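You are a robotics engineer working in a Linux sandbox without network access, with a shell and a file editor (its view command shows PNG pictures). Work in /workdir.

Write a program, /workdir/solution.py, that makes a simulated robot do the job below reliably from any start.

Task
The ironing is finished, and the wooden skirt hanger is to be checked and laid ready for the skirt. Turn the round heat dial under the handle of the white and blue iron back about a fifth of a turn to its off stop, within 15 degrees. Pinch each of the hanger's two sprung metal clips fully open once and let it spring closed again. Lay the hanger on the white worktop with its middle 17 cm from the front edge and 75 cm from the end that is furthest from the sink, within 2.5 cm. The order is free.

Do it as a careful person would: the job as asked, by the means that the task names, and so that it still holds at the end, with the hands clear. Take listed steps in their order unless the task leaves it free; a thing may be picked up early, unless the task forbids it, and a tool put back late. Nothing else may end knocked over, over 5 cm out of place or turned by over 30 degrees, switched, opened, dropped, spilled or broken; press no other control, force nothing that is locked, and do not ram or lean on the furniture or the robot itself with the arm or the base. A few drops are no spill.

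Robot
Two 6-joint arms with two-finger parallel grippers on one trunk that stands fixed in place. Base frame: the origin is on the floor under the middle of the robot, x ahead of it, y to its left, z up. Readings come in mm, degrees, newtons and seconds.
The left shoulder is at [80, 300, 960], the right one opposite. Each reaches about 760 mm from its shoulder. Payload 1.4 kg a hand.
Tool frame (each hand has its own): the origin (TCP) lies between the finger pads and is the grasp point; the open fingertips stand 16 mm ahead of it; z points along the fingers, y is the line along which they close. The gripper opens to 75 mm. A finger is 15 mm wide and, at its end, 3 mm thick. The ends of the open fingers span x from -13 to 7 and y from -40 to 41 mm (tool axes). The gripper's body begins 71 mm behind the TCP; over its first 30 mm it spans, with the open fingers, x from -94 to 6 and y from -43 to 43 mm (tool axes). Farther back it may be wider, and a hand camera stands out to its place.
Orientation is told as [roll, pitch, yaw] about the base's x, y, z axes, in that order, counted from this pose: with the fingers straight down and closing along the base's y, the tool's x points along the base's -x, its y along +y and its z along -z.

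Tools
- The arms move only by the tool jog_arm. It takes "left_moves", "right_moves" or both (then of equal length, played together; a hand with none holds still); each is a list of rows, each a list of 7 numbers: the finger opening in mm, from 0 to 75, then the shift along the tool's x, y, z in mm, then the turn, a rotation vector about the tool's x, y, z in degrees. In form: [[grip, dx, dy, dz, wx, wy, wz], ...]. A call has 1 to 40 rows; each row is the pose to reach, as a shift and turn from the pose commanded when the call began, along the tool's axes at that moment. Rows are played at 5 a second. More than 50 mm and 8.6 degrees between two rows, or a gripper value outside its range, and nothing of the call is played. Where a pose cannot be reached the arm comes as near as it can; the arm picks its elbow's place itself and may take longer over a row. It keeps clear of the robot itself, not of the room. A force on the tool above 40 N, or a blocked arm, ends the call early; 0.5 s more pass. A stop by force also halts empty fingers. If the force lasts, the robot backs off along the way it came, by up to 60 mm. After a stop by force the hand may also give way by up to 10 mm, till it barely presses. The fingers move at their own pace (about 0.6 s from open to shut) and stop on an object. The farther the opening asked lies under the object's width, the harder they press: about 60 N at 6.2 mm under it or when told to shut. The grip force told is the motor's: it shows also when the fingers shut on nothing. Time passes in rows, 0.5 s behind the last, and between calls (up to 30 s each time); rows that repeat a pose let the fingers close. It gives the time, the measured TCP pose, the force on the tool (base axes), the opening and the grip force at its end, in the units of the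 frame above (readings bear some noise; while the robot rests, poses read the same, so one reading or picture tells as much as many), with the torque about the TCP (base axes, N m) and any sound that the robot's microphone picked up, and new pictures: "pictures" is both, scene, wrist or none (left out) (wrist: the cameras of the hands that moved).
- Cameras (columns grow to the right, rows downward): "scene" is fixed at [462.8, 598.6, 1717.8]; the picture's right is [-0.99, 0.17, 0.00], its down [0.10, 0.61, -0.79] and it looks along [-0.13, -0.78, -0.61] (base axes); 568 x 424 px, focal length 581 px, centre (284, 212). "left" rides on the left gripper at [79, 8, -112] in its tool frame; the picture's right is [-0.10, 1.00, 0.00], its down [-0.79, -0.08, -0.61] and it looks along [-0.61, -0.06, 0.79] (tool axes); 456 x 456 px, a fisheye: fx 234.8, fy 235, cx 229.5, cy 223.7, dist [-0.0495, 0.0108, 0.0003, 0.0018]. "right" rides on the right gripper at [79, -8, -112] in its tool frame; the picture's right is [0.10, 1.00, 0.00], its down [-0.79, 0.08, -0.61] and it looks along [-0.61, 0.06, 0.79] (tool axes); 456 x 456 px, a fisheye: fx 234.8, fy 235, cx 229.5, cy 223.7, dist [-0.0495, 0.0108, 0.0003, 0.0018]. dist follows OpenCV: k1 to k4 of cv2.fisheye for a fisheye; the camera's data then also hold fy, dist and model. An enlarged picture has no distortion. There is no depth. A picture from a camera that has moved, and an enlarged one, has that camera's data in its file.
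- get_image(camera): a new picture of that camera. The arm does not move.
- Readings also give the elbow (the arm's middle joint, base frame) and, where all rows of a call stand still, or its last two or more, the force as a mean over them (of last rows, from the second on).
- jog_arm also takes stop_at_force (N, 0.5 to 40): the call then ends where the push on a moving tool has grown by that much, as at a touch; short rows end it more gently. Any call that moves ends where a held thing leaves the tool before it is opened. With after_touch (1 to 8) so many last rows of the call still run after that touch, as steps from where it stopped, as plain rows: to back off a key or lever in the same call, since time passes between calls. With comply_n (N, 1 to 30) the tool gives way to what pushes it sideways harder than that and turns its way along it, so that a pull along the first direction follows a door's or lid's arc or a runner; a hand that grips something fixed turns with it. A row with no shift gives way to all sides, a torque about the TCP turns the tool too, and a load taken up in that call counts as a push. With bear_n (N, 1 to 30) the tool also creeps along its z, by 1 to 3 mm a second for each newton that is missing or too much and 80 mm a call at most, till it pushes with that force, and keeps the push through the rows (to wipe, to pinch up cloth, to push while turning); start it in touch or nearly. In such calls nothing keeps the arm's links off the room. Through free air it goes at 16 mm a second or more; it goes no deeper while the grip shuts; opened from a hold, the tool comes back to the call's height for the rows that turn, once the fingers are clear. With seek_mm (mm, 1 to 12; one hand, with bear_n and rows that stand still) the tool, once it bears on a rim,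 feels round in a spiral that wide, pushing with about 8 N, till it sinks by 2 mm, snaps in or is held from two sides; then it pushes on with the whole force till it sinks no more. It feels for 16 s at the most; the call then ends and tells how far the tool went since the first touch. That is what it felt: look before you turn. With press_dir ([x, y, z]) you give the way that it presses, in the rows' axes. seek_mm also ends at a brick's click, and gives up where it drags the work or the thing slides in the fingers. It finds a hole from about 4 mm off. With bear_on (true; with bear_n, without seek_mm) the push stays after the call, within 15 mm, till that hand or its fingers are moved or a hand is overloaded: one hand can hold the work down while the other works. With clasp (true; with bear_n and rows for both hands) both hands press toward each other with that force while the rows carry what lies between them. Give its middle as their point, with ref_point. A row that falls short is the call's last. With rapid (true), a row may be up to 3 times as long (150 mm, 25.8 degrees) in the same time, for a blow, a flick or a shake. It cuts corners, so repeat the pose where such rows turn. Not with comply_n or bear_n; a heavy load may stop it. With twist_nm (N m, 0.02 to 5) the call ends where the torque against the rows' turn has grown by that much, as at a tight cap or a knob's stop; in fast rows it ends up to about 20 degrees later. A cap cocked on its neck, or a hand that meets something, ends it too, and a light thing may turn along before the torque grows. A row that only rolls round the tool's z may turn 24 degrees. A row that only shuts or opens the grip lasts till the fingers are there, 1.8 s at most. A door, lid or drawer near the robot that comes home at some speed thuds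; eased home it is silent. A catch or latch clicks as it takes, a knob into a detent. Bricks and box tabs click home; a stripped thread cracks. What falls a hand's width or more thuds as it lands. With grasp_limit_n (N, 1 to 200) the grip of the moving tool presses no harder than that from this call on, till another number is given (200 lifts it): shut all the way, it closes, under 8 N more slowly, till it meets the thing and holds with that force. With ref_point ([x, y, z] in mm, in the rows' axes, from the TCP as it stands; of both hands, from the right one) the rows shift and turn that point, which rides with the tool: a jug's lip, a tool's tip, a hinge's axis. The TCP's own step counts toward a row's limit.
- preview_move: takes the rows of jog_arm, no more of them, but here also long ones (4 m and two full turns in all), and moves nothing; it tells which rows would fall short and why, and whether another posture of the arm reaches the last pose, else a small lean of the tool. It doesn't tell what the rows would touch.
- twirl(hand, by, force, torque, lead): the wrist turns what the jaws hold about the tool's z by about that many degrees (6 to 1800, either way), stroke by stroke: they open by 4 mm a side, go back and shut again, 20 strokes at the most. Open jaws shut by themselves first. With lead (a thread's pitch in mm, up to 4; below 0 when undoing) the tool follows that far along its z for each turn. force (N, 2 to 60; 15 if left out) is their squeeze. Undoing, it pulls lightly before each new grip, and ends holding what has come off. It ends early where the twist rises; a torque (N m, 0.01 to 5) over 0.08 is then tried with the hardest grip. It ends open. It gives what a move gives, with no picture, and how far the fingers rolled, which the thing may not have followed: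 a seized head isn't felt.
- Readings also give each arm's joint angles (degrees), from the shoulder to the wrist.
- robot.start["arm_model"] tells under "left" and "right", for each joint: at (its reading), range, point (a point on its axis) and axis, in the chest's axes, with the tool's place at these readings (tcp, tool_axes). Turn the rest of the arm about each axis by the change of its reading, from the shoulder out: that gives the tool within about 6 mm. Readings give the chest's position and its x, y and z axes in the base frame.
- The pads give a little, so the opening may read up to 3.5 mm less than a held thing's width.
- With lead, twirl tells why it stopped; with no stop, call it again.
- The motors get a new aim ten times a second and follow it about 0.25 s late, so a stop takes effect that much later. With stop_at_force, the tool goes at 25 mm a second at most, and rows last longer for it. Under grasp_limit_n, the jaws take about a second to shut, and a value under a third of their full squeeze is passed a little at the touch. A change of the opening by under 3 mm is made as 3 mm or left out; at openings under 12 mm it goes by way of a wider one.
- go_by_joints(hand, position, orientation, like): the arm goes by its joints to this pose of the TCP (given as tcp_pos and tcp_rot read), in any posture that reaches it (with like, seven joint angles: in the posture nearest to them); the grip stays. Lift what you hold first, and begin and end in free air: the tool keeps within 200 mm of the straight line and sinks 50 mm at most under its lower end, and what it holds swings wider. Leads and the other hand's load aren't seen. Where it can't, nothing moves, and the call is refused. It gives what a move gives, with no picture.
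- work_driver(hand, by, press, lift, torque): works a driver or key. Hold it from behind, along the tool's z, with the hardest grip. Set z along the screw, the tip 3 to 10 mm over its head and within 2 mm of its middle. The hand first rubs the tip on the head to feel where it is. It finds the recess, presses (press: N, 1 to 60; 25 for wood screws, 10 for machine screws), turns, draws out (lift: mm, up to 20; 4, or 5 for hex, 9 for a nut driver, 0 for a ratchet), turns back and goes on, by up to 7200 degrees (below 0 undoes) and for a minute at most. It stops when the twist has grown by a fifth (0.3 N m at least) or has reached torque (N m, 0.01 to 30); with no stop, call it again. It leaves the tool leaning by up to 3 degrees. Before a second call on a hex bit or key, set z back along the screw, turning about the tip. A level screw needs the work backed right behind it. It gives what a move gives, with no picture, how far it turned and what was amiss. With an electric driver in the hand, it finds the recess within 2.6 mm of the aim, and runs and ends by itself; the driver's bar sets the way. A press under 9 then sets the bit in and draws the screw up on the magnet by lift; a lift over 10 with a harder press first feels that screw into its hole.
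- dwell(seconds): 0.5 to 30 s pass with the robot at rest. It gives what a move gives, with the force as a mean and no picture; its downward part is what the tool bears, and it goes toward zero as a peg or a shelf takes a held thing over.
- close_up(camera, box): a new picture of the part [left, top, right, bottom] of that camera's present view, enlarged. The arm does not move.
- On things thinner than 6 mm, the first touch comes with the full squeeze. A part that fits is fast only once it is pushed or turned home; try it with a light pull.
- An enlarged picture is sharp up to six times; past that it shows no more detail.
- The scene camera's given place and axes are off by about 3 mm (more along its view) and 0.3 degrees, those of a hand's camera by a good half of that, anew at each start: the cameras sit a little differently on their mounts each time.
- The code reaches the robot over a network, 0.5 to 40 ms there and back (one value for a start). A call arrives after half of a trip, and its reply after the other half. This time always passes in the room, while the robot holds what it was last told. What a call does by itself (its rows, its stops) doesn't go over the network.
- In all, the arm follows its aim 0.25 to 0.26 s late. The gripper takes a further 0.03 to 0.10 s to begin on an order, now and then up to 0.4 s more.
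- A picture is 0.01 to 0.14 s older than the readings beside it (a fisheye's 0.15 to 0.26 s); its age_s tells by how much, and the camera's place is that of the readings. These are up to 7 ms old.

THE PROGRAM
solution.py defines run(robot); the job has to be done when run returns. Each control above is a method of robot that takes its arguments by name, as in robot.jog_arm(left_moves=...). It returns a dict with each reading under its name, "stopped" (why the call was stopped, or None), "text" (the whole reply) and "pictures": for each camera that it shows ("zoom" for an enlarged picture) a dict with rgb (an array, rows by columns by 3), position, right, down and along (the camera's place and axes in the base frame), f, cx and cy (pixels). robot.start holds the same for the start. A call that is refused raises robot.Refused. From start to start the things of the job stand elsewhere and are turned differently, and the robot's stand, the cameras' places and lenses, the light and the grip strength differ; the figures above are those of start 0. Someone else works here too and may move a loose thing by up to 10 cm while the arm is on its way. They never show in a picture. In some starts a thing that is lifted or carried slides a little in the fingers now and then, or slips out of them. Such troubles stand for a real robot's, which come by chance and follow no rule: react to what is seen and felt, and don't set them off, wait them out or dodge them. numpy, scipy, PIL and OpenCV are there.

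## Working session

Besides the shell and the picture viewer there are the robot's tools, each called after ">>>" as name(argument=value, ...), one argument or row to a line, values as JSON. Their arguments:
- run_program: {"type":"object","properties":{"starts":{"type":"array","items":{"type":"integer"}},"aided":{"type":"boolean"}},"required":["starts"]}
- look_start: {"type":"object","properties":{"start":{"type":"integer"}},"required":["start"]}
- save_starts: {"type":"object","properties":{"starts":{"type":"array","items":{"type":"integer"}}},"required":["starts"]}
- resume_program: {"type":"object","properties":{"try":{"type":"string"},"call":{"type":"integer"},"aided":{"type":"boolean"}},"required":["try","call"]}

Start 0 reads:
time_s: 0.0
left_tcp_pos: [303.6, 302.4, 1032.1]
left_tcp_rot: [0.3, 0.7, 0.1]
left_ft_force: [1.2, 1.1, 0.0]
left_ft_torque: [0.01, -0.01, -0.01]
left_grip_width: 75.1
left_grip_force: 0.1
left_joint angles: [-0.3, 5.0, 0.0, 87.6, 88.1, 90.3, -0.2]
left_elbow: [103.0, 300.1, 1223.1]
right_tcp_pos: [242.0, -468.2, 1033.7]
right_tcp_rot: [-1.4, -1.5, -0.1]
right_ft_force: [-0.3, 0.3, -1.0]
right_ft_torque: [-0.02, -0.03, 0.04]
right_grip_width: 75.1
right_grip_force: 0.1
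right_joint angles: [-36.5, 1.4, 0.0, 90.7, 86.0, 90.2, -36.4]
right_elbow: [81.1, -316.2, 1224.0]
chest position: [-0.1, 0.0, 960.0]
chest axes: [[1.0, 0.0, 0.0], [0.0, 1.0, 0.0], [0.0, 0.0, 1.0]]
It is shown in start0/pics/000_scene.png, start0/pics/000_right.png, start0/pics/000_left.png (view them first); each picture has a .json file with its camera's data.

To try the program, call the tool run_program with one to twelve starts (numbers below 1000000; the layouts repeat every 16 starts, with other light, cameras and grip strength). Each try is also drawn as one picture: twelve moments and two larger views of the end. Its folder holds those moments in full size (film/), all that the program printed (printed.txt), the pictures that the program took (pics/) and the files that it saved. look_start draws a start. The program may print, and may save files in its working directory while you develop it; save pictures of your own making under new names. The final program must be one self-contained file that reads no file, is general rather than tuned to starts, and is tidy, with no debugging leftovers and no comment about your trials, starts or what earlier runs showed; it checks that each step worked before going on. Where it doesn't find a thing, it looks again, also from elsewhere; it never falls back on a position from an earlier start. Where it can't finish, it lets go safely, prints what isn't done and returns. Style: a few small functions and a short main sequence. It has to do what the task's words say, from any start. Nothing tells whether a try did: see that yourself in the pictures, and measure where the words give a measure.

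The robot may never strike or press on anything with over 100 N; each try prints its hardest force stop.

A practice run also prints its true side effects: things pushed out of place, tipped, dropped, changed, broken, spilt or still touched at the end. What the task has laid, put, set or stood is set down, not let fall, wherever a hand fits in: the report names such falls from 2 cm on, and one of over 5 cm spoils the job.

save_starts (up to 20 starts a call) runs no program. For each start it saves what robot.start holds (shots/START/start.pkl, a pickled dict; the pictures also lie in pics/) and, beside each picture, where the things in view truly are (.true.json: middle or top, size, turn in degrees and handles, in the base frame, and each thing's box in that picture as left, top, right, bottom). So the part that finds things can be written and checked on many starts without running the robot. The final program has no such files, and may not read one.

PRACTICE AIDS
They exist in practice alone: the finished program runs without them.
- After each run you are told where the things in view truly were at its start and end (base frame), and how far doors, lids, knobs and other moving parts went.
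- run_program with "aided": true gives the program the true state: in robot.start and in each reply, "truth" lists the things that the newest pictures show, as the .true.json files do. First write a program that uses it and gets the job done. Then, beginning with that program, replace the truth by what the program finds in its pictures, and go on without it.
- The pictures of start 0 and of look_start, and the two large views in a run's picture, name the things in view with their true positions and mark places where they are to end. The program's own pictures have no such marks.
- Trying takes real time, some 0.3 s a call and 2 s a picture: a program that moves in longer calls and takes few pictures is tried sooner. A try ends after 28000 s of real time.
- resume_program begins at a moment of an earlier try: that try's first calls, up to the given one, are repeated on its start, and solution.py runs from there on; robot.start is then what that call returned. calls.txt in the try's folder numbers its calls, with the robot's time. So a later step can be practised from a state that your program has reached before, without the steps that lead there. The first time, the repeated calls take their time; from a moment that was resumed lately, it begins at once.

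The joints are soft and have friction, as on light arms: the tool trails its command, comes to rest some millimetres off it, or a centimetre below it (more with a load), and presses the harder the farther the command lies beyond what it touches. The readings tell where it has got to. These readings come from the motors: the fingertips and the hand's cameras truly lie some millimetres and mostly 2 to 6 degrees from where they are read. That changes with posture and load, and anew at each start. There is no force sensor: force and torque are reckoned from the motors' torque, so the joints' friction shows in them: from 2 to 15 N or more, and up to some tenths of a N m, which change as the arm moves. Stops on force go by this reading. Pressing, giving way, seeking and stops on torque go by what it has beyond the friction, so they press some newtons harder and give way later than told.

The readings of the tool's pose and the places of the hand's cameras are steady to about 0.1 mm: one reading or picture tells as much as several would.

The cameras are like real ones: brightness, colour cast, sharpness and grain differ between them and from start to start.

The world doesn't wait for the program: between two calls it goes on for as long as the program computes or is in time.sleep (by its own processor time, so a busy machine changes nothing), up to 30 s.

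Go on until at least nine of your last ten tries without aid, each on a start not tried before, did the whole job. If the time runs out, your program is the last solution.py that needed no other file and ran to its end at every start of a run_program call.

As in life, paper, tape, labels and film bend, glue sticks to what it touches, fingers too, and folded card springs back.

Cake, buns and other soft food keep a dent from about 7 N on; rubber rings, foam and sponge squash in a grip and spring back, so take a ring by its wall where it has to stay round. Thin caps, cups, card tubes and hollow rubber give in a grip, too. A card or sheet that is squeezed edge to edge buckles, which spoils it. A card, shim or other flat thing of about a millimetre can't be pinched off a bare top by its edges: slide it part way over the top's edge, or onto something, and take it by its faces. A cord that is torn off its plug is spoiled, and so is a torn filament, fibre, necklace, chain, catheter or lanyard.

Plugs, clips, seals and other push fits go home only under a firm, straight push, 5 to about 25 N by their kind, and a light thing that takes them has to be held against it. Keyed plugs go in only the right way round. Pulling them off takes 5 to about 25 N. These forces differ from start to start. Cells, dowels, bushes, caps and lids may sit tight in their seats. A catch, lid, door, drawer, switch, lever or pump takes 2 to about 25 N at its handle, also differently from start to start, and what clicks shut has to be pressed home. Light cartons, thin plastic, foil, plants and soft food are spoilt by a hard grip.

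```bash
cd /workdir; ls -laR . | head -50; cat start0/pics/*.json; nproc; free -g; python3 -c "import cv2, scipy, numpy; print(cv2.__version__, scipy.__version__, numpy.__version__)"; pip list 2>/dev/null
```

```text
.:
total 16
drwxr-xr-x  4 agent agent 4096 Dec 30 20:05 .
drwxr-xr-x 22 root  root  4096 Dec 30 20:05 ..
drwxr-xr-x  2 agent agent 4096 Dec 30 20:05 pics
drwxr-xr-x  3 agent agent 4096 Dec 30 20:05 start0

./pics:
total 8
drwxr-xr-x 2 agent agent 4096 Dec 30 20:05 .
drwxr-xr-x 4 agent agent 4096 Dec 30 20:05 ..

./start0:
total 12
drwxr-xr-x 3 agent agent 4096 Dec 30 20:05 .
drwxr-xr-x 4 agent agent 4096 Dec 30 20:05 ..
drwxr-xr-x 2 agent agent 4096 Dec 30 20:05 pics

./start0/pics:
total 932
drwxr-xr-x 2 agent agent   4096 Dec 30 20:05 .
drwxr-xr-x 3 agent agent   4096 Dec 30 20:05 ..
-rw-r--r-- 1 agent agent    273 Jan  1  1970 000_left.json
-rw-r--r-- 1 agent agent 321600 Jan  1  1970 000_left.png
-rw-r--r-- 1 agent agent    274 Jan  1  1970 000_right.json
-rw-r--r-- 1 agent agent 293229 Jan  1  1970 000_right.png
-rw-r--r-- 1 agent agent    194 Jan  1  1970 000_scene.json
-rw-r--r-- 1 agent agent 314789 Jan  1  1970 000_scene.png
{"position": [224.7, 309.2, 1145.7], "right": [0.0971, 0.9952, 0.0058], "down": [0.7927, -0.0809, 0.6042], "along": [0.6019, -0.0541, -0.7968], "f": 234.8, "cx": 229.5, "cy": 223.7, "fy": 235.0, "dist": [-0.0495, 0.0108, 0.0003, 0.0018], "model": "fisheye", "age_s": 0.224}{"position": [160.5, -473.9, 1144.9], "right": [-0.0946, 0.9951, -0.0264], "down": [0.7701, 0.0899, 0.6316], "along": [0.6309, 0.0395, -0.7749], "f": 234.8, "cx": 229.5, "cy": 223.7, "fy": 235.0, "dist": [-0.0495, 0.0108, 0.0003, 0.0018], "model": "fisheye", "age_s": 0.209}{"position": [462.8, 598.6, 1717.8], "right": [-0.9859, 0.1671, 0.0], "down": [0.1027, 0.6057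, -0.789], "along": [-0.1318, -0.7779, -0.6144], "f": 580.9, "cx": 284.0, "cy": 212.0, "age_s": 0.05}2
               total        used        free      shared  buff/cache   available
Mem:               3           0           3           0           0           3
Swap:              0           0           0
4.12.0 1.16.1 2.3.5
```

View /workdir/start0/pics/000_scene.png

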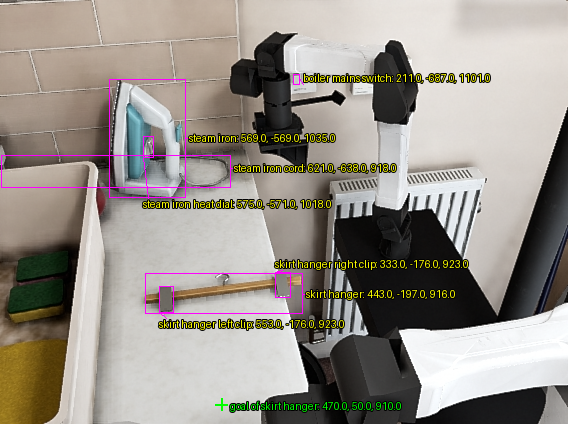

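View /workdir/start0/pics/000_right.png

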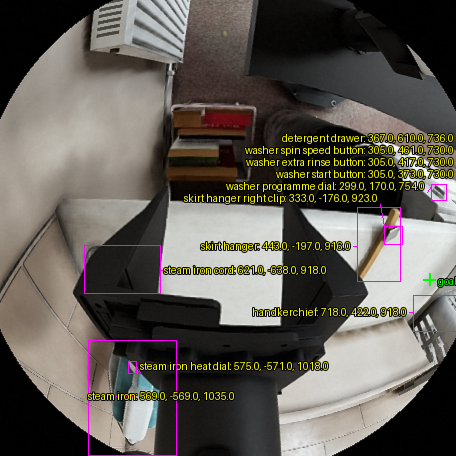

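View /workdir/start0/pics/000_left.png

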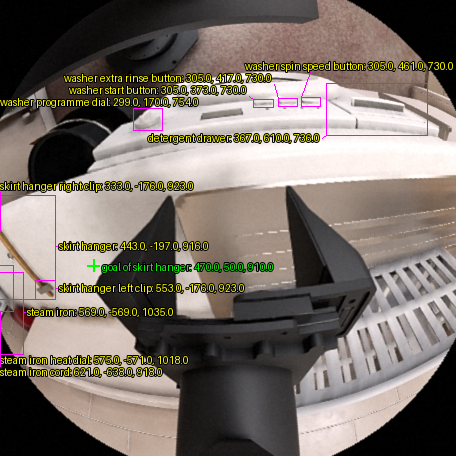

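>>> save_starts(
  starts=[0,1,2,3,4,5,6,7,8,9,10,11,12,13,14,15],
)

```text
shots/0: start.pkl, pics/000_scene.true.json, pics/000_right.true.json, pics/000_left.true.json
shots/1: start.pkl, pics/000_scene.true.json, pics/000_right.true.json, pics/000_left.true.json
shots/2: start.pkl, pics/000_scene.true.json, pics/000_right.true.json, pics/000_left.true.json
shots/3: start.pkl, pics/000_scene.true.json, pics/000_right.true.json, pics/000_left.true.json
shots/4: start.pkl, pics/000_scene.true.json, pics/000_right.true.json, pics/000_left.true.json
shots/5: start.pkl, pics/000_scene.true.json, pics/000_right.true.json, pics/000_left.true.json
shots/6: start.pkl, pics/000_scene.true.json, pics/000_right.true.json, pics/000_left.true.json
shots/7: start.pkl, pics/000_scene.true.json, pics/000_right.true.json, pics/000_left.true.json
shots/8: start.pkl, pics/000_scene.true.json, pics/000_right.true.json, pics/000_left.true.json
shots/9: start.pkl, pics/000_scene.true.json, pics/000_right.true.json, pics/000_left.true.json
shots/10: start.pkl, pics/000_scene.true.json, pics/000_right.true.json, pics/000_left.true.json
shots/11: start.pkl, pics/000_scene.true.json, pics/000_right.true.json, pics/000_left.true.json
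shots/12: start.pkl, pics/000_scene.true.json, pics/000_right.true.json, pics/000_left.true.json
shots/13: start.pkl, pics/000_scene.true.json, pics/000_right.true.json, pics/000_left.true.json
shots/14: start.pkl, pics/000_scene.true.json, pics/000_right.true.json, pics/000_left.true.json
shots/15: start.pkl, pics/000_scene.true.json, pics/000_right.true.json, pics/000_left.true.json
```

```bash
cd /workdir; ls shots/0 shots/0/pics; cat shots/0/pics/000_scene.true.json; echo; cat shots/0/pics/000_left.true.json; echo; python3 -c "
import pickle
d=pickle.load(open('shots/0/start.pkl','rb'))
for k,v in d.items():
    if k=='pictures':
        for c,p in v.items(): print(c,{a:(b if a!='rgb' else b.shape) for a,b in p.items()})
    else: print(k,repr(v))
"
```

```text
shots/0:
pics
start.pkl

shots/0/pics:
000_left.json
000_left.png
000_left.true.json
000_right.json
000_right.png
000_right.true.json
000_scene.json
000_scene.png
000_scene.true.json
{"time_s": 0.0, "things": [{"name": "steam iron heat dial", "centre": [575.0, -571.0, 1018.0], "handles": [[572.0, -570.0, 1018.0]], "moves": "turns", "axis": [0.93, -0.34, 0.16], "pivot": [579.0, -572.0, 1019.0], "now": 70.0, "shut_open": [0.0, 270.0], "box": [143, 136, 153, 157]}, {"name": "skirt hanger left clip", "centre": [553.0, -176.0, 923.0], "handles": [[553.0, -195.0, 932.0]], "moves": "turns", "axis": [1.0, 0.0, 0.0], "pivot": [553.0, -180.0, 924.0], "now": -0.0, "shut_open": [0.0, 22.0], "box": [159, 286, 173, 312]}, {"name": "skirt hanger right clip", "centre": [333.0, -176.0, 923.0], "handles": [[333.0, -195.0, 932.0]], "moves": "turns", "axis": [1.0, 0.0, 0.0], "pivot": [333.0, -180.0, 924.0], "now": -0.0, "shut_open": [0.0, 22.0], "box": [275, 272, 290, 297]}, {"name": "skirt hanger", "centre": [443.0, -197.0, 916.0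], "size": [300.0, 81.0, 12.0], "yaw": -180.0, "tilt": 0, "foot_top_z": [910.0, 922.0], "box": [145, 273, 302, 313]}, {"name": "white worktop", "top": [480.0, -150.0, 910.0], "size": [220.0, 600.0], "yaw": -180.0}, {"name": "boiler mains switch", "centre": [211.0, -687.0, 1101.0], "handles": [[211.0, -683.0, 1101.0]], "moves": "turns", "axis": [-1.0, 0.0, 0.0], "pivot": [211.0, -690.0, 1102.0], "now": 10.0, "shut_open": [-10.0, 10.0], "box": [293, 74, 299, 84]}, {"name": "washer programme dial", "centre": [299.0, 170.0, 754.0], "handles": [[293.0, 170.0, 754.0]], "moves": "turns", "axis": [1.0, 0.0, 0.0], "pivot": [308.0, 170.0, 754.0], "now": 0.0, "shut_open": [0.0, 300.0]}, {"name": "washer start button", "centre": [305.0, 373.0, 730.0], "handles": [[302.0, 373.0, 730.0]], "moves": "slides", "axis": [1.0, 0.0, 0.0], "now": -0.0, "shut_open": [0.0, 3.0]}, {"name": "washer extra rinse button", "centre": [305.0, 417.0, 730.0], "handles": [[302.0, 417.0, 730.0]], "moves": "slides", "axis": [1.0, 0.0, 0.0], "now": -0.0, "shut_open": [0.0, 3.0]}, {"name": "washer spin speed button", "centre": [305.0, 461.0, 730.0], "handles": [[302.0, 461.0, 730.0]], "moves": "slides", "axis": [1.0, 0.0, 0.0], "now": -0.0, "shut_open": [0.0, 3.0]}, {"name": "steam iron", "centre": [569.0, -569.0, 1035.0], "size": [272.0, 119.0, 148.0], "yaw": 160.0, "tilt": 99, "foot_top_z": [889.0, 1181.0], "box": [109, 79, 185, 197]}, {"name": "detergent drawer", "centre": [367.0, 610.0, 736.0], "handles": [[294.0, 610.0, 740.0]], "moves": "slides", "axis": [-1.0, 0.0, 0.0], "now": 0.0, "shut_open": [0.0, 150.0]}, {"name": "steam iron cord", "centre": [621.0, -638.0, 918.0], "corners": [[918.0, -625.0, 964.0], [918.0, -625.0, 949.0], [428.0, -548.0, 915.0], [406.0, -645.0, 913.0]], "top_z": 978.0, "box": [1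, 155, 230, 187]}, {"name": "handkerchief", "centre": [718.0, 422.0, 918.0], "corners": [[619.0, 311.0, 918.0], [826.0, 324.0, 918.0], [817.0, 533.0, 919.0], [610.0, 518.0, 918.0]], "top_z": 920.0, "own_corners": [[817.0, 533.0, 919.0], [610.0, 518.0, 918.0], [619.0, 311.0, 918.0], [826.0, 324.0, 918.0]], "lies_open": 1.0}]}
{"time_s": 0.0, "things": [{"name": "steam iron heat dial", "centre": [575.0, -571.0, 1018.0], "handles": [[572.0, -570.0, 1018.0]], "moves": "turns", "axis": [0.93, -0.34, 0.16], "pivot": [579.0, -572.0, 1019.0], "now": 70.0, "shut_open": [0.0, 270.0], "box": [-18, 302, -13, 313]}, {"name": "skirt hanger left clip", "centre": [553.0, -176.0, 923.0], "handles": [[553.0, -195.0, 932.0]], "moves": "turns", "axis": [1.0, 0.0, 0.0], "pivot": [553.0, -180.0, 924.0], "now": -0.0, "shut_open": [0.0, 22.0], "box": [35, 280, 55, 299]}, {"name": "skirt hanger right clip", "centre": [333.0, -176.0, 923.0], "handles": [[333.0, -195.0, 932.0]], "moves": "turns", "axis": [1.0, 0.0, 0.0], "pivot": [333.0, -180.0, 924.0], "now": -0.0, "shut_open": [0.0, 22.0], "box": [-19, 212, 0, 231]}, {"name": "skirt hanger", "centre": [443.0, -197.0, 916.0], "size": [300.0, 81.0, 12.0], "yaw": -180.0, "tilt": 0, "foot_top_z": [910.0, 922.0], "box": [-21, 195, 55, 299]}, {"name": "white worktop", "top": [480.0, -150.0, 910.0], "size": [220.0, 600.0], "yaw": -180.0}, {"name": "boiler mains switch", "centre": [211.0, -687.0, 1101.0], "handles": [[211.0, -683.0, 1101.0]], "moves": "turns", "axis": [-1.0, 0.0, 0.0], "pivot": [211.0, -690.0, 1102.0], "now": 10.0, "shut_open": [-10.0, 10.0]}, {"name": "washer programme dial", "centre": [299.0, 170.0, 754.0], "handles": [[293.0, 170.0, 754.0]], "moves": "turns", "axis": [1.0, 0.0, 0.0], "pivot": [308.0, 170.0, 754.0], "now": 0.0, "shut_open":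 [0.0, 300.0], "box": [133, 108, 162, 130]}, {"name": "washer start button", "centre": [305.0, 373.0, 730.0], "handles": [[302.0, 373.0, 730.0]], "moves": "slides", "axis": [1.0, 0.0, 0.0], "now": -0.0, "shut_open": [0.0, 3.0], "box": [253, 99, 273, 107]}, {"name": "washer extra rinse button", "centre": [305.0, 417.0, 730.0], "handles": [[302.0, 417.0, 730.0]], "moves": "slides", "axis": [1.0, 0.0, 0.0], "now": -0.0, "shut_open": [0.0, 3.0], "box": [278, 98, 297, 106]}, {"name": "washer spin speed button", "centre": [305.0, 461.0, 730.0], "handles": [[302.0, 461.0, 730.0]], "moves": "slides", "axis": [1.0, 0.0, 0.0], "now": -0.0, "shut_open": [0.0, 3.0], "box": [301, 97, 320, 106]}, {"name": "steam iron", "centre": [569.0, -569.0, 1035.0], "size": [272.0, 119.0, 148.0], "yaw": 160.0, "tilt": 99, "foot_top_z": [889.0, 1181.0], "box": [-23, 272, 23, 354]}, {"name": "detergent drawer", "centre": [367.0, 610.0, 736.0], "handles": [[294.0, 610.0, 740.0]], "moves": "slides", "axis": [-1.0, 0.0, 0.0], "now": 0.0, "shut_open": [0.0, 150.0], "box": [326, 83, 427, 135]}, {"name": "steam iron cord", "centre": [621.0, -638.0, 918.0], "corners": [[918.0, -625.0, 964.0], [918.0, -625.0, 949.0], [428.0, -548.0, 915.0], [406.0, -645.0, 913.0]], "top_z": 978.0, "box": [-24, 265, 13, 311]}, {"name": "handkerchief", "centre": [718.0, 422.0, 918.0], "corners": [[619.0, 311.0, 918.0], [826.0, 324.0, 918.0], [817.0, 533.0, 919.0], [610.0, 518.0, 918.0]], "top_z": 920.0, "own_corners": [[817.0, 533.0, 919.0], [610.0, 518.0, 918.0], [619.0, 311.0, 918.0], [826.0, 324.0, 918.0]], "lies_open": 1.0}]}
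stopped None
text 'time_s: 0.0\nleft_tcp_pos: [303.6, 302.4, 1032.1]\nleft_tcp_rot: [0.3, 0.7, 0.1]\nleft_ft_force: [1.2, 1.1, 0.0]\nleft_ft_torque: [0.01, -0.01, -0.01]\nleft_grip_width: 75.1\nleft_grip_force: 0.1\nleft_joint angles: [-0.3, 5.0, 0.0, 87.6, 88.1, 90.3, -0.2]\nleft_elbow: [103.0, 300.1, 1223.1]\nright_tcp_pos: [242.0, -468.2, 1033.7]\nright_tcp_rot: [-1.4, -1.5, -0.1]\nright_ft_force: [-0.3, 0.3, -1.0]\nright_ft_torque: [-0.02, -0.03, 0.04]\nright_grip_width: 75.1\nright_grip_force: 0.1\nright_joint angles: [-36.5, 1.4, 0.0, 90.7, 86.0, 90.2, -36.4]\nright_elbow: [81.1, -316.2, 1224.0]\nchest position: [-0.1, 0.0, 960.0]\nchest axes: [[1.0, 0.0, 0.0], [0.0, 1.0, 0.0], [0.0, 0.0, 1.0]]'
time_s 0.0
left_tcp_pos [303.6, 302.4, 1032.1]
left_tcp_rot [0.3, 0.7, 0.1]
left_ft_force [1.2, 1.1, 0.0]
left_ft_torque [0.01, -0.01, -0.01]
left_grip_width 75.1
left_grip_force 0.1
left_joint angles [-0.3, 5.0, 0.0, 87.6, 88.1, 90.3, -0.2]
left_elbow [103.0, 300.1, 1223.1]
right_tcp_pos [242.0, -468.2, 1033.7]
right_tcp_rot [-1.4, -1.5, -0.1]
right_ft_force [-0.3, 0.3, -1.0]
right_ft_torque [-0.02, -0.03, 0.04]
right_grip_width 75.1
right_grip_force 0.1
right_joint angles [-36.5, 1.4, 0.0, 90.7, 86.0, 90.2, -36.4]
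right_elbow [81.1, -316.2, 1224.0]
chest position [-0.1, 0.0, 960.0]
chest axes [[1.0, 0.0, 0.0], [0.0, 1.0, 0.0], [0.0, 0.0, 1.0]]
scene {'position': array([ 462.8,  598.6, 1717.8]), 'right': array([-0.9859,  0.1671,  0.    ]), 'down': array([ 0.1027,  0.6057, -0.789 ]), 'along': array([-0.1318, -0.7779, -0.6144]), 'f': 580.9, 'cx': 284.0, 'cy': 212.0, 'age_s': 0.05, 'rgb': (424, 568, 3)}
right {'position': array([ 160.5, -473.9, 1144.9]), 'right': array([-0.0946,  0.9951, -0.0264]), 'down': array([0.7701, 0.0899, 0.6316]), 'along': array([ 0.6309,  0.0395, -0.7749]), 'f': 234.8, 'cx': 229.5, 'cy': 223.7, 'fy': 235.0, 'dist': array([-0.0495,  0.0108,  0.0003,  0.0018]), 'model': 'fisheye', 'age_s': 0.209, 'rgb': (456, 456, 3)}
left {'position': array([ 224.7,  309.2, 1145.7]), 'right': array([0.0971, 0.9952, 0.0058]), 'down': array([ 0.7927, -0.0809,  0.6042]), 'along': array([ 0.6019, -0.0541, -0.7968]), 'f': 234.8, 'cx': 229.5, 'cy': 223.7, 'fy': 235.0, 'dist': array([-0.0495,  0.0108,  0.0003,  0.0018]), 'model': 'fisheye', 'age_s': 0.224, 'rgb': (456, 456, 3)}
arm_model {'left': {'at': [-0.27, 4.98, 0.0, 87.57, 88.11, 90.35, -0.2], 'range': [[-148.0, 173.0], [-88.0, 118.0], [0.0, 0.0], [2.0, 175.0], [-88.0, 88.0], [2.0, 178.0], [-118.0, 118.0]], 'point': [[60.0, 300.0, -40.9], [80.0, 300.1, 0.0], [80.0, 300.1, 0.0], [102.9, 300.2, 263.0], [350.3, 301.3, 312.1], [389.0, 301.5, 237.6], [349.1, 301.6, 202.8]], 'axis': [[0.0, 0.0, -1.0], [-0.0047, 1.0, 0.0], [0.0, 0.0, 0.0], [-0.0047, 1.0, 0.0], [-0.0047, 1.0, 0.0], [0.9999, 0.0047, -0.0114], [0.0114, -0.006, 0.9999]], 'slides': [False, False, False, False, False, False, False], 'tcp': [303.6, 302.3, 72.3], 'tool_axes': [[-0.9999, -0.0011, 0.0114], [-0.0011, 1.0, 0.006], [-0.0114, 0.006, -0.9999]]}, 'right': {'at': [-36.55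, 1.4, 0.0, 90.65, 85.95, 90.25, -36.43], 'range': [[-148.0, 173.0], [-88.0, 118.0], [0.0, 0.0], [2.0, 175.0], [-88.0, 88.0], [2.0, 178.0], [-118.0, 118.0]], 'point': [[60.0, -300.0, -40.9], [76.1, -311.9, 0.0], [76.1, -311.9, 0.0], [81.3, -315.7, 263.9], [279.7, -462.8, 315.1], [313.5, -487.9, 242.5], [282.6, -465.2, 205.9]], 'axis': [[0.0, 0.0, 1.0], [0.5955, 0.8034, 0.0], [0.0, 0.0, 0.0], [0.5955, 0.8034, 0.0], [0.5955, 0.8034, 0.0], [-0.8029, 0.5951, -0.0348], [0.0253, -0.0242, -0.9994]], 'slides': [False, False, False, False, False, False, False], 'tcp': [242.0, -468.3, 73.8], 'tool_axes': [[-0.9997, 0.0018, -0.0254], [0.0024, 0.9997, -0.0241], [0.0253, -0.0242, -0.9994]]}}
```

```bash
cd /workdir; mkdir -p dev; cat > dev/mont.py <<'E'
import sys, cv2, numpy as np
def mont(files, cols, out, scale=1.0, labels=None):
    ims=[cv2.imread(f) if isinstance(f,str) else f for f in files]
    ims=[cv2.resize(i,None,fx=scale,fy=scale,interpolation=cv2.INTER_AREA if scale<1 else cv2.INTER_CUBIC) for i in ims]
    h=max(i.shape[0] for i in ims); w=max(i.shape[1] for i in ims)
    rows=(len(ims)+cols-1)//cols
    M=np.zeros((rows*h,cols*w,3),np.uint8)
    for k,i in enumerate(ims):
        i=i.copy()
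        lab=labels[k] if labels else (files[k].split('/')[-1] if isinstance(files[k],str) else str(k))
        cv2.putText(i,str(lab),(4,14),0,0.45,(0,255,255),1)
        M[k//cols*h:k//cols*h+i.shape[0],k%cols*w:k%cols*w+i.shape[1]]=i
    cv2.imwrite(out,M)
if __name__=='__main__':
    mont(sys.argv[4:],int(sys.argv[2]),sys.argv[1],float(sys.argv[3]))
E
python3 -c "
import sys; sys.path.insert(0,'dev')
from mont import mont
mont([f'shots/{i}/pics/000_scene.png' for i in range(8)],3,'dev/m0.png',1,list(range(8)))
mont([f'shots/{i}/pics/000_scene.png' for i in range(8,16)],3,'dev/m1.png',1,list(range(8,16)))
"
```

```text
(no output)
```

View /workdir/dev/m0.png

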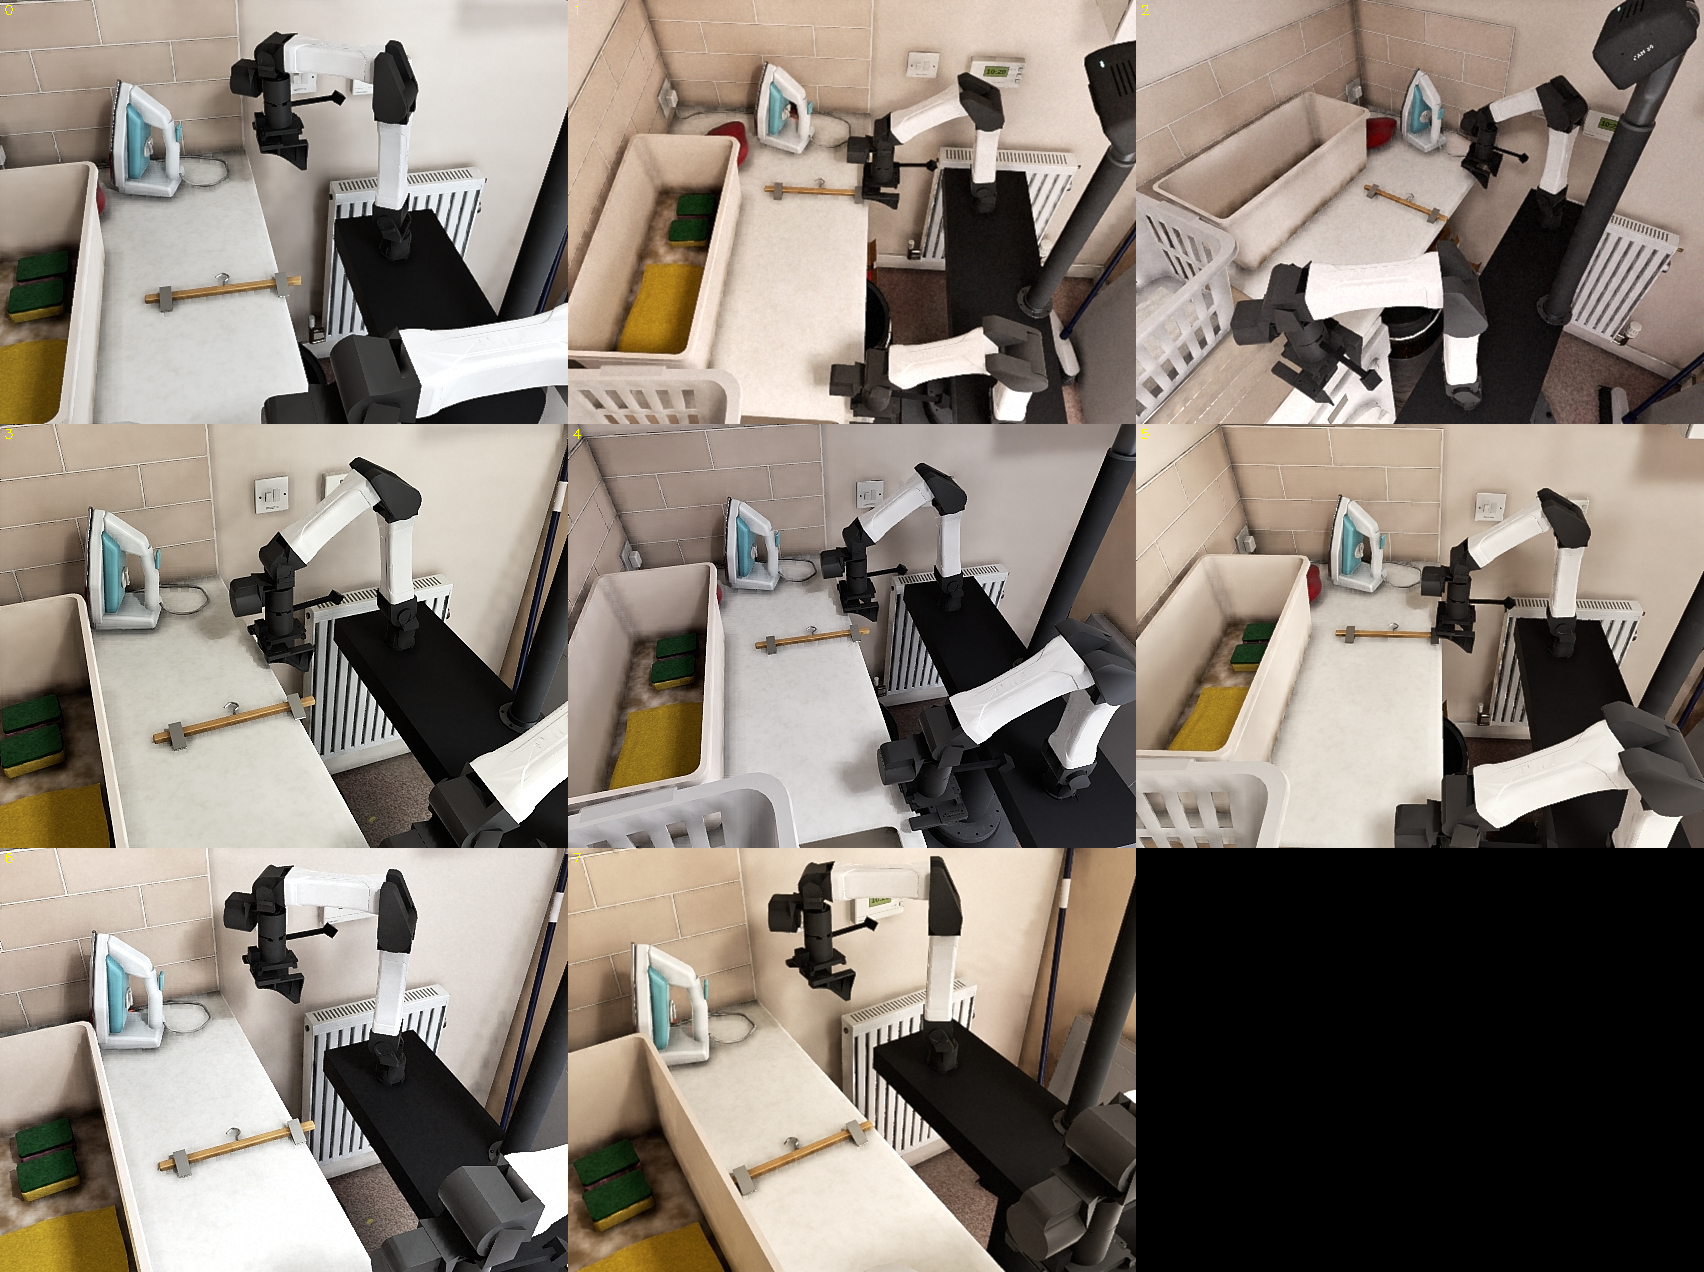

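View /workdir/dev/m1.png

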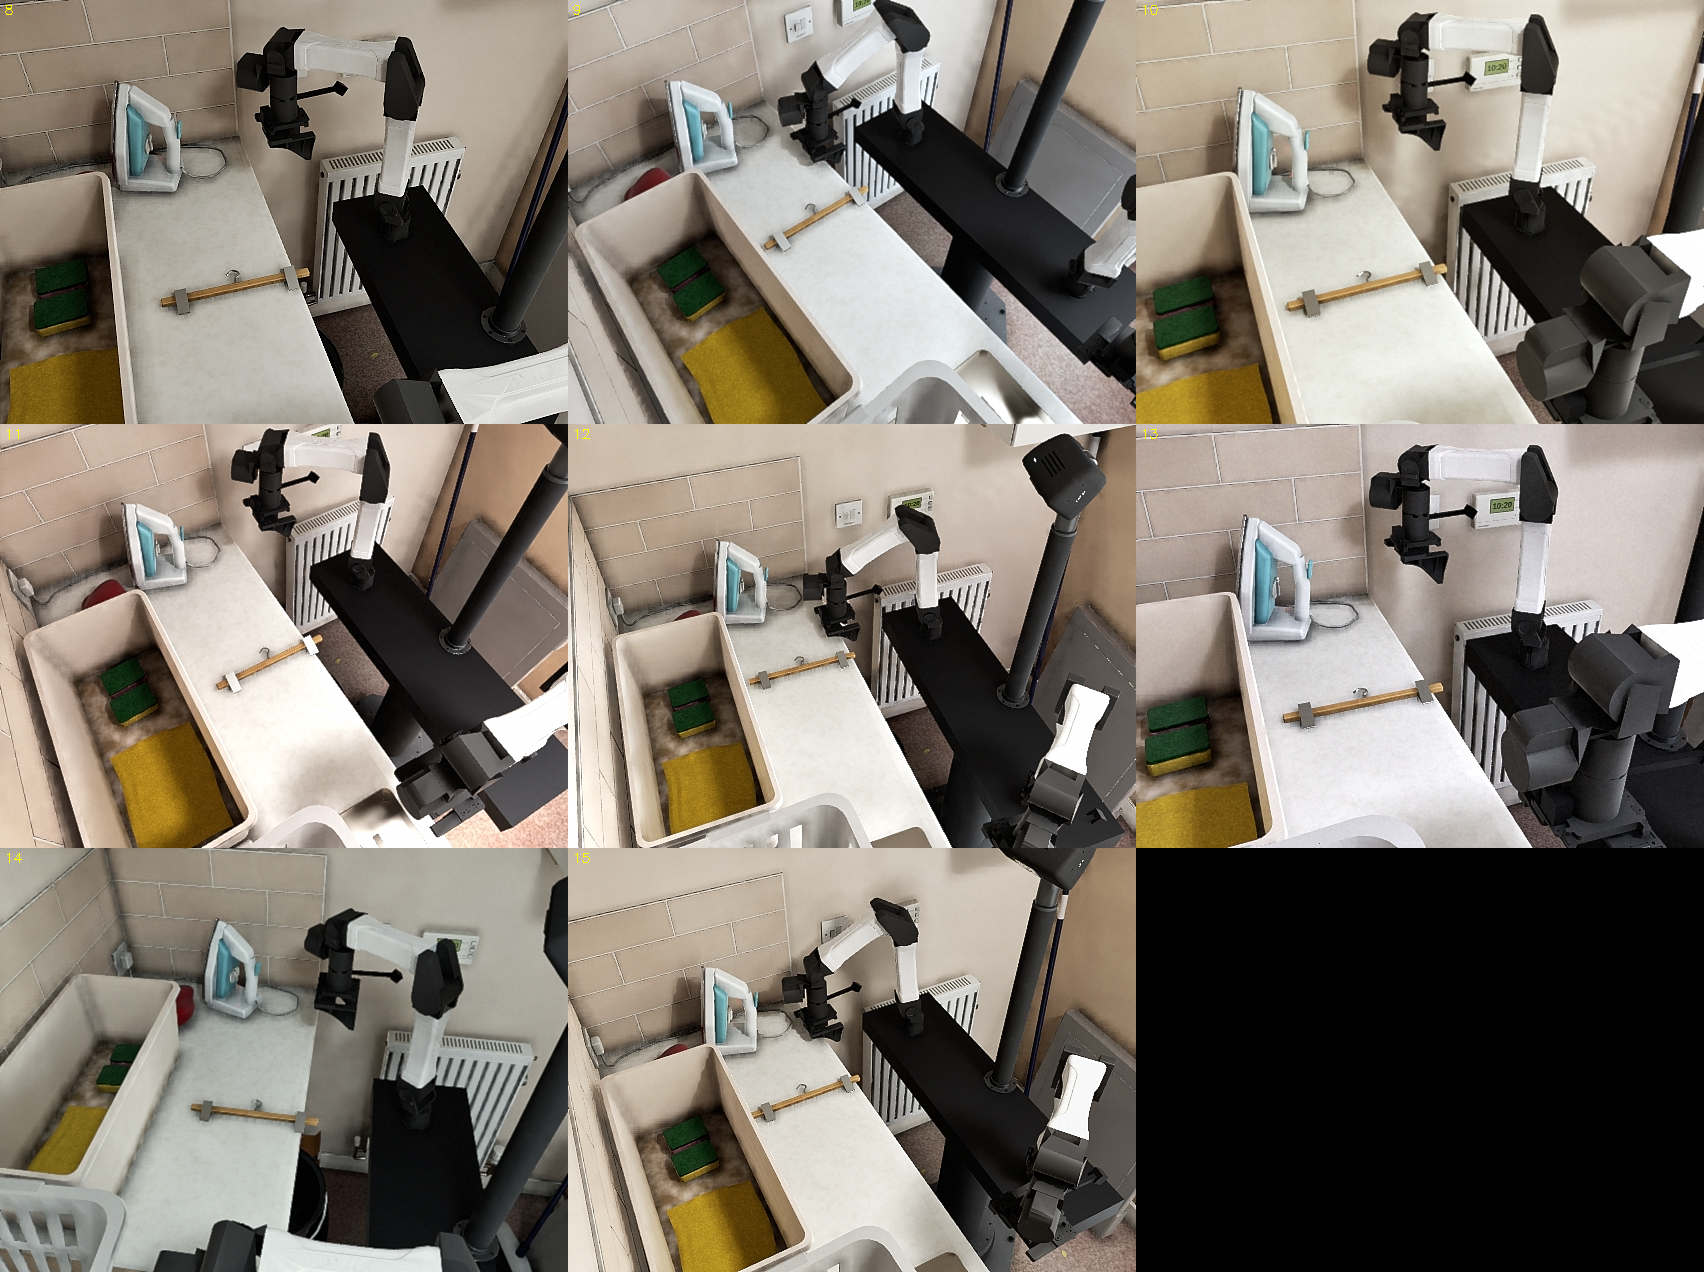

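```bash
cd /workdir; python3 -c "
import json,pickle
for i in range(16):
    d=pickle.load(open(f'shots/{i}/start.pkl','rb'))
    T={}
    for c in ['left','right','scene']:
        for t in json.load(open(f'shots/{i}/pics/000_{c}.true.json'))['things']: T[t['name']]=t
    print(i,'cam',d['pictures']['scene']['position'],round(d['pictures']['scene']['f']),'L',d['left_tcp_pos'],'R',d['right_tcp_pos'], d['chest position'])
    t=T['steam iron heat dial'];print('   dial',t['centre'],t['axis'],t['now'], 'iron',T['steam iron']['centre'],T['steam iron']['yaw'],T['steam iron']['size'])
    t=T['skirt hanger'];print('   hanger',t['centre'],t['yaw'],t['size'],T['skirt hanger left clip']['centre'],T['skirt hanger left clip']['handles'],T['skirt hanger left clip']['shut_open'],' top',T['white worktop'])
    print('   ',[k for k in T if not any(s in k for s in ['hanger','iron','washer'])])
"
```

```text
0 cam [ 462.8  598.6 1717.8] 581 L [303.6, 302.4, 1032.1] R [242.0, -468.2, 1033.7] [-0.1, 0.0, 960.0]
   dial [575.0, -571.0, 1018.0] [0.93, -0.34, 0.16] 70.0 iron [569.0, -569.0, 1035.0] 160.0 [272.0, 119.0, 148.0]
   hanger [443.0, -197.0, 916.0] -180.0 [300.0, 81.0, 12.0] [553.0, -176.0, 923.0] [[553.0, -195.0, 932.0]] [0.0, 22.0]  top {'name': 'white worktop', 'top': [480.0, -150.0, 910.0], 'size': [220.0, 600.0], 'yaw': -180.0}
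    ['white worktop', 'boiler mains switch', 'detergent drawer', 'handkerchief']
1 cam [ 376.7  656.6 2108.7] 551 L [305.4, 298.8, 885.2] R [307.2, -299.6, 884.3] [-0.2, 0.1, 960.0]
   dial [625.0, -471.0, 1018.0] [0.93, -0.34, 0.16] 70.0 iron [619.0, -469.0, 1035.0] 160.0 [272.0, 119.0, 148.0]
   hanger [519.0, -281.0, 916.0] -180.0 [300.0, 81.0, 12.0] [629.0, -260.0, 923.0] [[629.0, -279.0, 932.0]] [0.0, 22.0]  top {'name': 'white worktop', 'top': [530.0, -50.0, 910.0], 'size': [220.0, 600.0], 'yaw': -180.0}
    ['white worktop', 'bucket handle', 'boiler mains switch', 'bucket']
2 cam [ -22.3  628.  1724.8] 388 L [237.2, 464.3, 1034.5] R [291.0, -376.0, 884.1] [0.1, -0.2, 960.0]
   dial [575.0, -421.0, 1018.0] [0.93, -0.34, 0.16] 70.0 iron [569.0, -419.0, 1035.0] 160.0 [272.0, 119.0, 148.0]
   hanger [466.0, -106.0, 916.0] -180.0 [300.0, 81.0, 12.0] [576.0, -85.0, 923.0] [[576.0, -104.0, 932.0]] [0.0, 22.0]  top {'name': 'white worktop', 'top': [480.0, 0.0, 910.0], 'size': [220.0, 600.0], 'yaw': -180.0}
    ['white worktop', 'detergent drawer']
3 cam [ 663.4  600.1 1661.1] 574 L [305.7, 302.2, 885.4] R [306.8, -299.4, 884.2] [0.1, 0.1, 960.1]
   dial [625.0, -521.0, 1018.0] [0.93, -0.34, 0.16] 70.0 iron [619.0, -519.0, 1035.0] 160.0 [272.0, 119.0, 148.0]
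   hanger [491.0, -136.0, 916.0] -180.0 [300.0, 81.0, 12.0] [601.0, -115.0, 923.0] [[601.0, -134.0, 932.0]] [0.0, 22.0]  top {'name': 'white worktop', 'top': [530.0, -100.0, 910.0], 'size': [220.0, 600.0], 'yaw': -180.0}
    ['white worktop', 'bucket handle', 'detergent drawer', 'boiler mains switch', 'bucket']
4 cam [ 554.1  623.9 1662.2] 412 L [306.5, 298.0, 885.3] R [307.0, -299.8, 884.4] [-0.0, -0.1, 960.1]
   dial [625.0, -471.0, 1018.0] [0.93, -0.34, 0.16] 70.0 iron [619.0, -469.0, 1035.0] 160.0 [272.0, 119.0, 148.0]
   hanger [496.0, -183.0, 916.0] -180.0 [300.0, 81.0, 12.0] [606.0, -162.0, 923.0] [[606.0, -181.0, 932.0]] [0.0, 22.0]  top {'name': 'white worktop', 'top': [530.0, -50.0, 910.0], 'size': [220.0, 600.0], 'yaw': -180.0}
    ['white worktop', 'bucket handle', 'boiler mains switch', 'bucket']
5 cam [ 393.8  613.2 1688.2] 450 L [306.2, 302.4, 884.5] R [305.1, -302.1, 884.0] [-0.0, 0.1, 960.1]
   dial [625.0, -521.0, 1018.0] [0.93, -0.34, 0.16] 70.0 iron [619.0, -519.0, 1035.0] 160.0 [272.0, 119.0, 148.0]
   hanger [509.0, -281.0, 916.0] -179.0 [300.0, 81.0, 12.0] [619.0, -259.0, 923.0] [[619.0, -278.0, 932.0]] [0.0, 22.0]  top {'name': 'white worktop', 'top': [530.0, -100.0, 910.0], 'size': [220.0, 600.0], 'yaw': -180.0}
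    ['white worktop', 'bucket handle', 'boiler mains switch', 'detergent drawer', 'bucket']
6 cam [ 628.   534.8 1735.6] 582 L [304.8, 302.1, 1033.0] R [236.8, -464.2, 1034.5] [0.1, -0.1, 960.0]
   dial [575.0, -571.0, 1018.0] [0.93, -0.34, 0.16] 70.0 iron [569.0, -569.0, 1035.0] 160.0 [272.0, 119.0, 148.0]
   hanger [452.0, -176.0, 916.0] -180.0 [300.0, 81.0, 12.0] [562.0, -155.0, 923.0] [[562.0, -174.0, 932.0]] [0.0, 22.0]  top {'name': 'white worktop', 'top': [480.0, -150.0, 910.0], 'size': [220.0, 600.0], 'yaw': -180.0}
    ['white worktop', 'detergent drawer', 'handkerchief']
7 cam [ 764.6  505.9 1687.3] 582 L [306.3, 298.1, 1032.9] R [237.9, -461.1, 1034.4] [0.1, -0.1, 959.9]
   dial [575.0, -571.0, 1018.0] [0.93, -0.34, 0.16] 70.0 iron [569.0, -569.0, 1035.0] 160.0 [272.0, 119.0, 148.0]
   hanger [485.0, -169.0, 916.0] -180.0 [300.0, 81.0, 12.0] [595.0, -148.0, 923.0] [[595.0, -167.0, 932.0]] [0.0, 22.0]  top {'name': 'white worktop', 'top': [480.0, -150.0, 910.0], 'size': [220.0, 600.0], 'yaw': -180.0}
    ['white worktop', 'detergent drawer', 'handkerchief']
8 cam [ 552.2  495.1 1794.8] 554 L [310.5, 300.0, 1032.7] R [238.2, -461.7, 1034.5] [0.2, 0.1, 959.9]
   dial [575.0, -571.0, 1018.0] [0.93, -0.34, 0.16] 70.0 iron [569.0, -569.0, 1035.0] 160.0 [272.0, 119.0, 148.0]
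   hanger [455.0, -198.0, 916.0] -180.0 [300.0, 81.0, 12.0] [565.0, -177.0, 923.0] [[565.0, -196.0, 932.0]] [0.0, 22.0]  top {'name': 'white worktop', 'top': [480.0, -150.0, 910.0], 'size': [220.0, 600.0], 'yaw': -180.0}
    ['white worktop', 'detergent drawer', 'handkerchief']
9 cam [ 798.8  406.2 1884.7] 483 L [238.4, 461.2, 1034.0] R [289.7, -374.9, 884.4] [-0.2, -0.3, 959.9]
   dial [575.0, -521.0, 1018.0] [0.93, -0.34, 0.16] 70.0 iron [569.0, -519.0, 1035.0] 160.0 [272.0, 119.0, 148.0]
   hanger [457.0, -197.0, 916.0] -180.0 [300.0, 81.0, 12.0] [567.0, -176.0, 923.0] [[567.0, -195.0, 932.0]] [0.0, 22.0]  top {'name': 'white worktop', 'top': [480.0, -100.0, 910.0], 'size': [220.0, 600.0], 'yaw': -180.0}
    ['white worktop', 'boiler mains switch', 'detergent drawer']
10 cam [ 673.2  598.8 1632.2] 582 L [305.9, 302.3, 1033.7] R [236.8, -463.9, 1034.4] [-0.1, 0.1, 959.7]
   dial [575.0, -521.0, 1018.0] [0.93, -0.34, 0.16] 70.0 iron [569.0, -519.0, 1035.0] 160.0 [272.0, 119.0, 148.0]
   hanger [471.0, -179.0, 916.0] -180.0 [300.0, 81.0, 12.0] [581.0, -158.0, 923.0] [[581.0, -177.0, 932.0]] [0.0, 22.0]  top {'name': 'white worktop', 'top': [480.0, -100.0, 910.0], 'size': [220.0, 600.0], 'yaw': -180.0}
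    ['white worktop']
11 cam [ 669.8  325.3 1878.5] 434 L [306.1, 300.0, 1033.6] R [236.6, -464.4, 1034.4] [0.0, 0.0, 960.0]
   dial [575.0, -571.0, 1018.0] [0.93, -0.34, 0.16] 70.0 iron [569.0, -569.0, 1035.0] 160.0 [272.0, 119.0, 148.0]
   hanger [444.0, -169.0, 916.0] -180.0 [300.0, 81.0, 12.0] [554.0, -148.0, 923.0] [[554.0, -167.0, 932.0]] [0.0, 22.0]  top {'name': 'white worktop', 'top': [480.0, -150.0, 910.0], 'size': [220.0, 600.0], 'yaw': -180.0}
    ['white worktop', 'detergent drawer', 'handkerchief']
12 cam [ 715.4  805.7 2103.4] 582 L [235.4, 458.5, 1034.8] R [292.4, -376.1, 884.4] [-0.0, 0.0, 960.0]
   dial [575.0, -521.0, 1018.0] [0.93, -0.34, 0.16] 70.0 iron [569.0, -519.0, 1035.0] 160.0 [272.0, 119.0, 148.0]
   hanger [477.0, -251.0, 916.0] -180.0 [300.0, 81.0, 12.0] [587.0, -230.0, 923.0] [[587.0, -249.0, 932.0]] [0.0, 22.0]  top {'name': 'white worktop', 'top': [480.0, -100.0, 910.0], 'size': [220.0, 600.0], 'yaw': -180.0}
    ['white worktop', 'boiler mains switch', 'detergent drawer']
13 cam [ 652.   648.3 1573.8] 582 L [305.6, 302.4, 1033.2] R [236.9, -464.2, 1034.4] [0.2, -0.1, 960.0]
   dial [575.0, -521.0, 1018.0] [0.93, -0.34, 0.16] 70.0 iron [569.0, -519.0, 1035.0] 160.0 [272.0, 119.0, 148.0]
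   hanger [465.0, -207.0, 916.0] -180.0 [300.0, 81.0, 12.0] [575.0, -186.0, 923.0] [[575.0, -205.0, 932.0]] [0.0, 22.0]  top {'name': 'white worktop', 'top': [480.0, -100.0, 910.0], 'size': [220.0, 600.0], 'yaw': -180.0}
    ['white worktop']
14 cam [ 258.5  534.  1791.2] 496 L [305.8, 302.5, 1033.5] R [236.9, -463.9, 1034.5] [0.2, 0.0, 960.0]
   dial [575.0, -621.0, 1018.0] [0.93, -0.34, 0.16] 70.0 iron [569.0, -619.0, 1035.0] 160.0 [272.0, 119.0, 148.0]
   hanger [441.0, -215.0, 916.0] -180.0 [300.0, 81.0, 12.0] [551.0, -194.0, 923.0] [[551.0, -213.0, 932.0]] [0.0, 22.0]  top {'name': 'white worktop', 'top': [480.0, -200.0, 910.0], 'size': [220.0, 600.0], 'yaw': -180.0}
    ['white worktop', 'detergent drawer', 'handkerchief']
15 cam [ 800.9  813.5 2042.3] 582 L [237.1, 462.3, 1034.0] R [292.5, -378.0, 884.5] [-0.1, -0.0, 959.9]
   dial [575.0, -421.0, 1018.0] [0.93, -0.34, 0.16] 70.0 iron [569.0, -419.0, 1035.0] 160.0 [272.0, 119.0, 148.0]
   hanger [472.0, -147.0, 916.0] -180.0 [300.0, 81.0, 12.0] [582.0, -126.0, 923.0] [[582.0, -145.0, 932.0]] [0.0, 22.0]  top {'name': 'white worktop', 'top': [480.0, 0.0, 910.0], 'size': [220.0, 600.0], 'yaw': -180.0}
    ['white worktop', 'boiler mains switch', 'detergent drawer']
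```

```bash
cd /workdir; cat > solution.py <<'E'
import numpy as np
def run(robot):
    T={t['name']:t for t in robot.start['truth']['things']} if isinstance(robot.start['truth'],dict) else {t['name']:t for t in robot.start['truth']}
    print(type(robot.start['truth']), T.keys())
    p=robot.start['pictures']['scene']
    def px(X):
        d=np.array(X)-p['position']; z=d@p['along']
        return np.array([p['cx']+p['f']*(d@p['right'])/z,p['cy']+p['f']*(d@p['down'])/z]),p['f']/z
    for n,r in [('steam iron',170),('steam iron heat dial',70),('skirt hanger',150),('skirt hanger left clip',50),('skirt hanger right clip',50)]:
        c,s=px(T[n]['centre'])
        o=robot.close_up(camera='scene',box=[int(c[0]-r*s*1.3),int(max(0,c[1]-r*s)),int(c[0]+r*s*1.3),int(c[1]+r*s)])
        print(o['text'], {k:(v if k!='rgb' else v.shape) for k,v in o['pictures']['zoom'].items()})
    print([a for a in dir(robot) if not a.startswith('__')])
E
```

```text
(no output)
```

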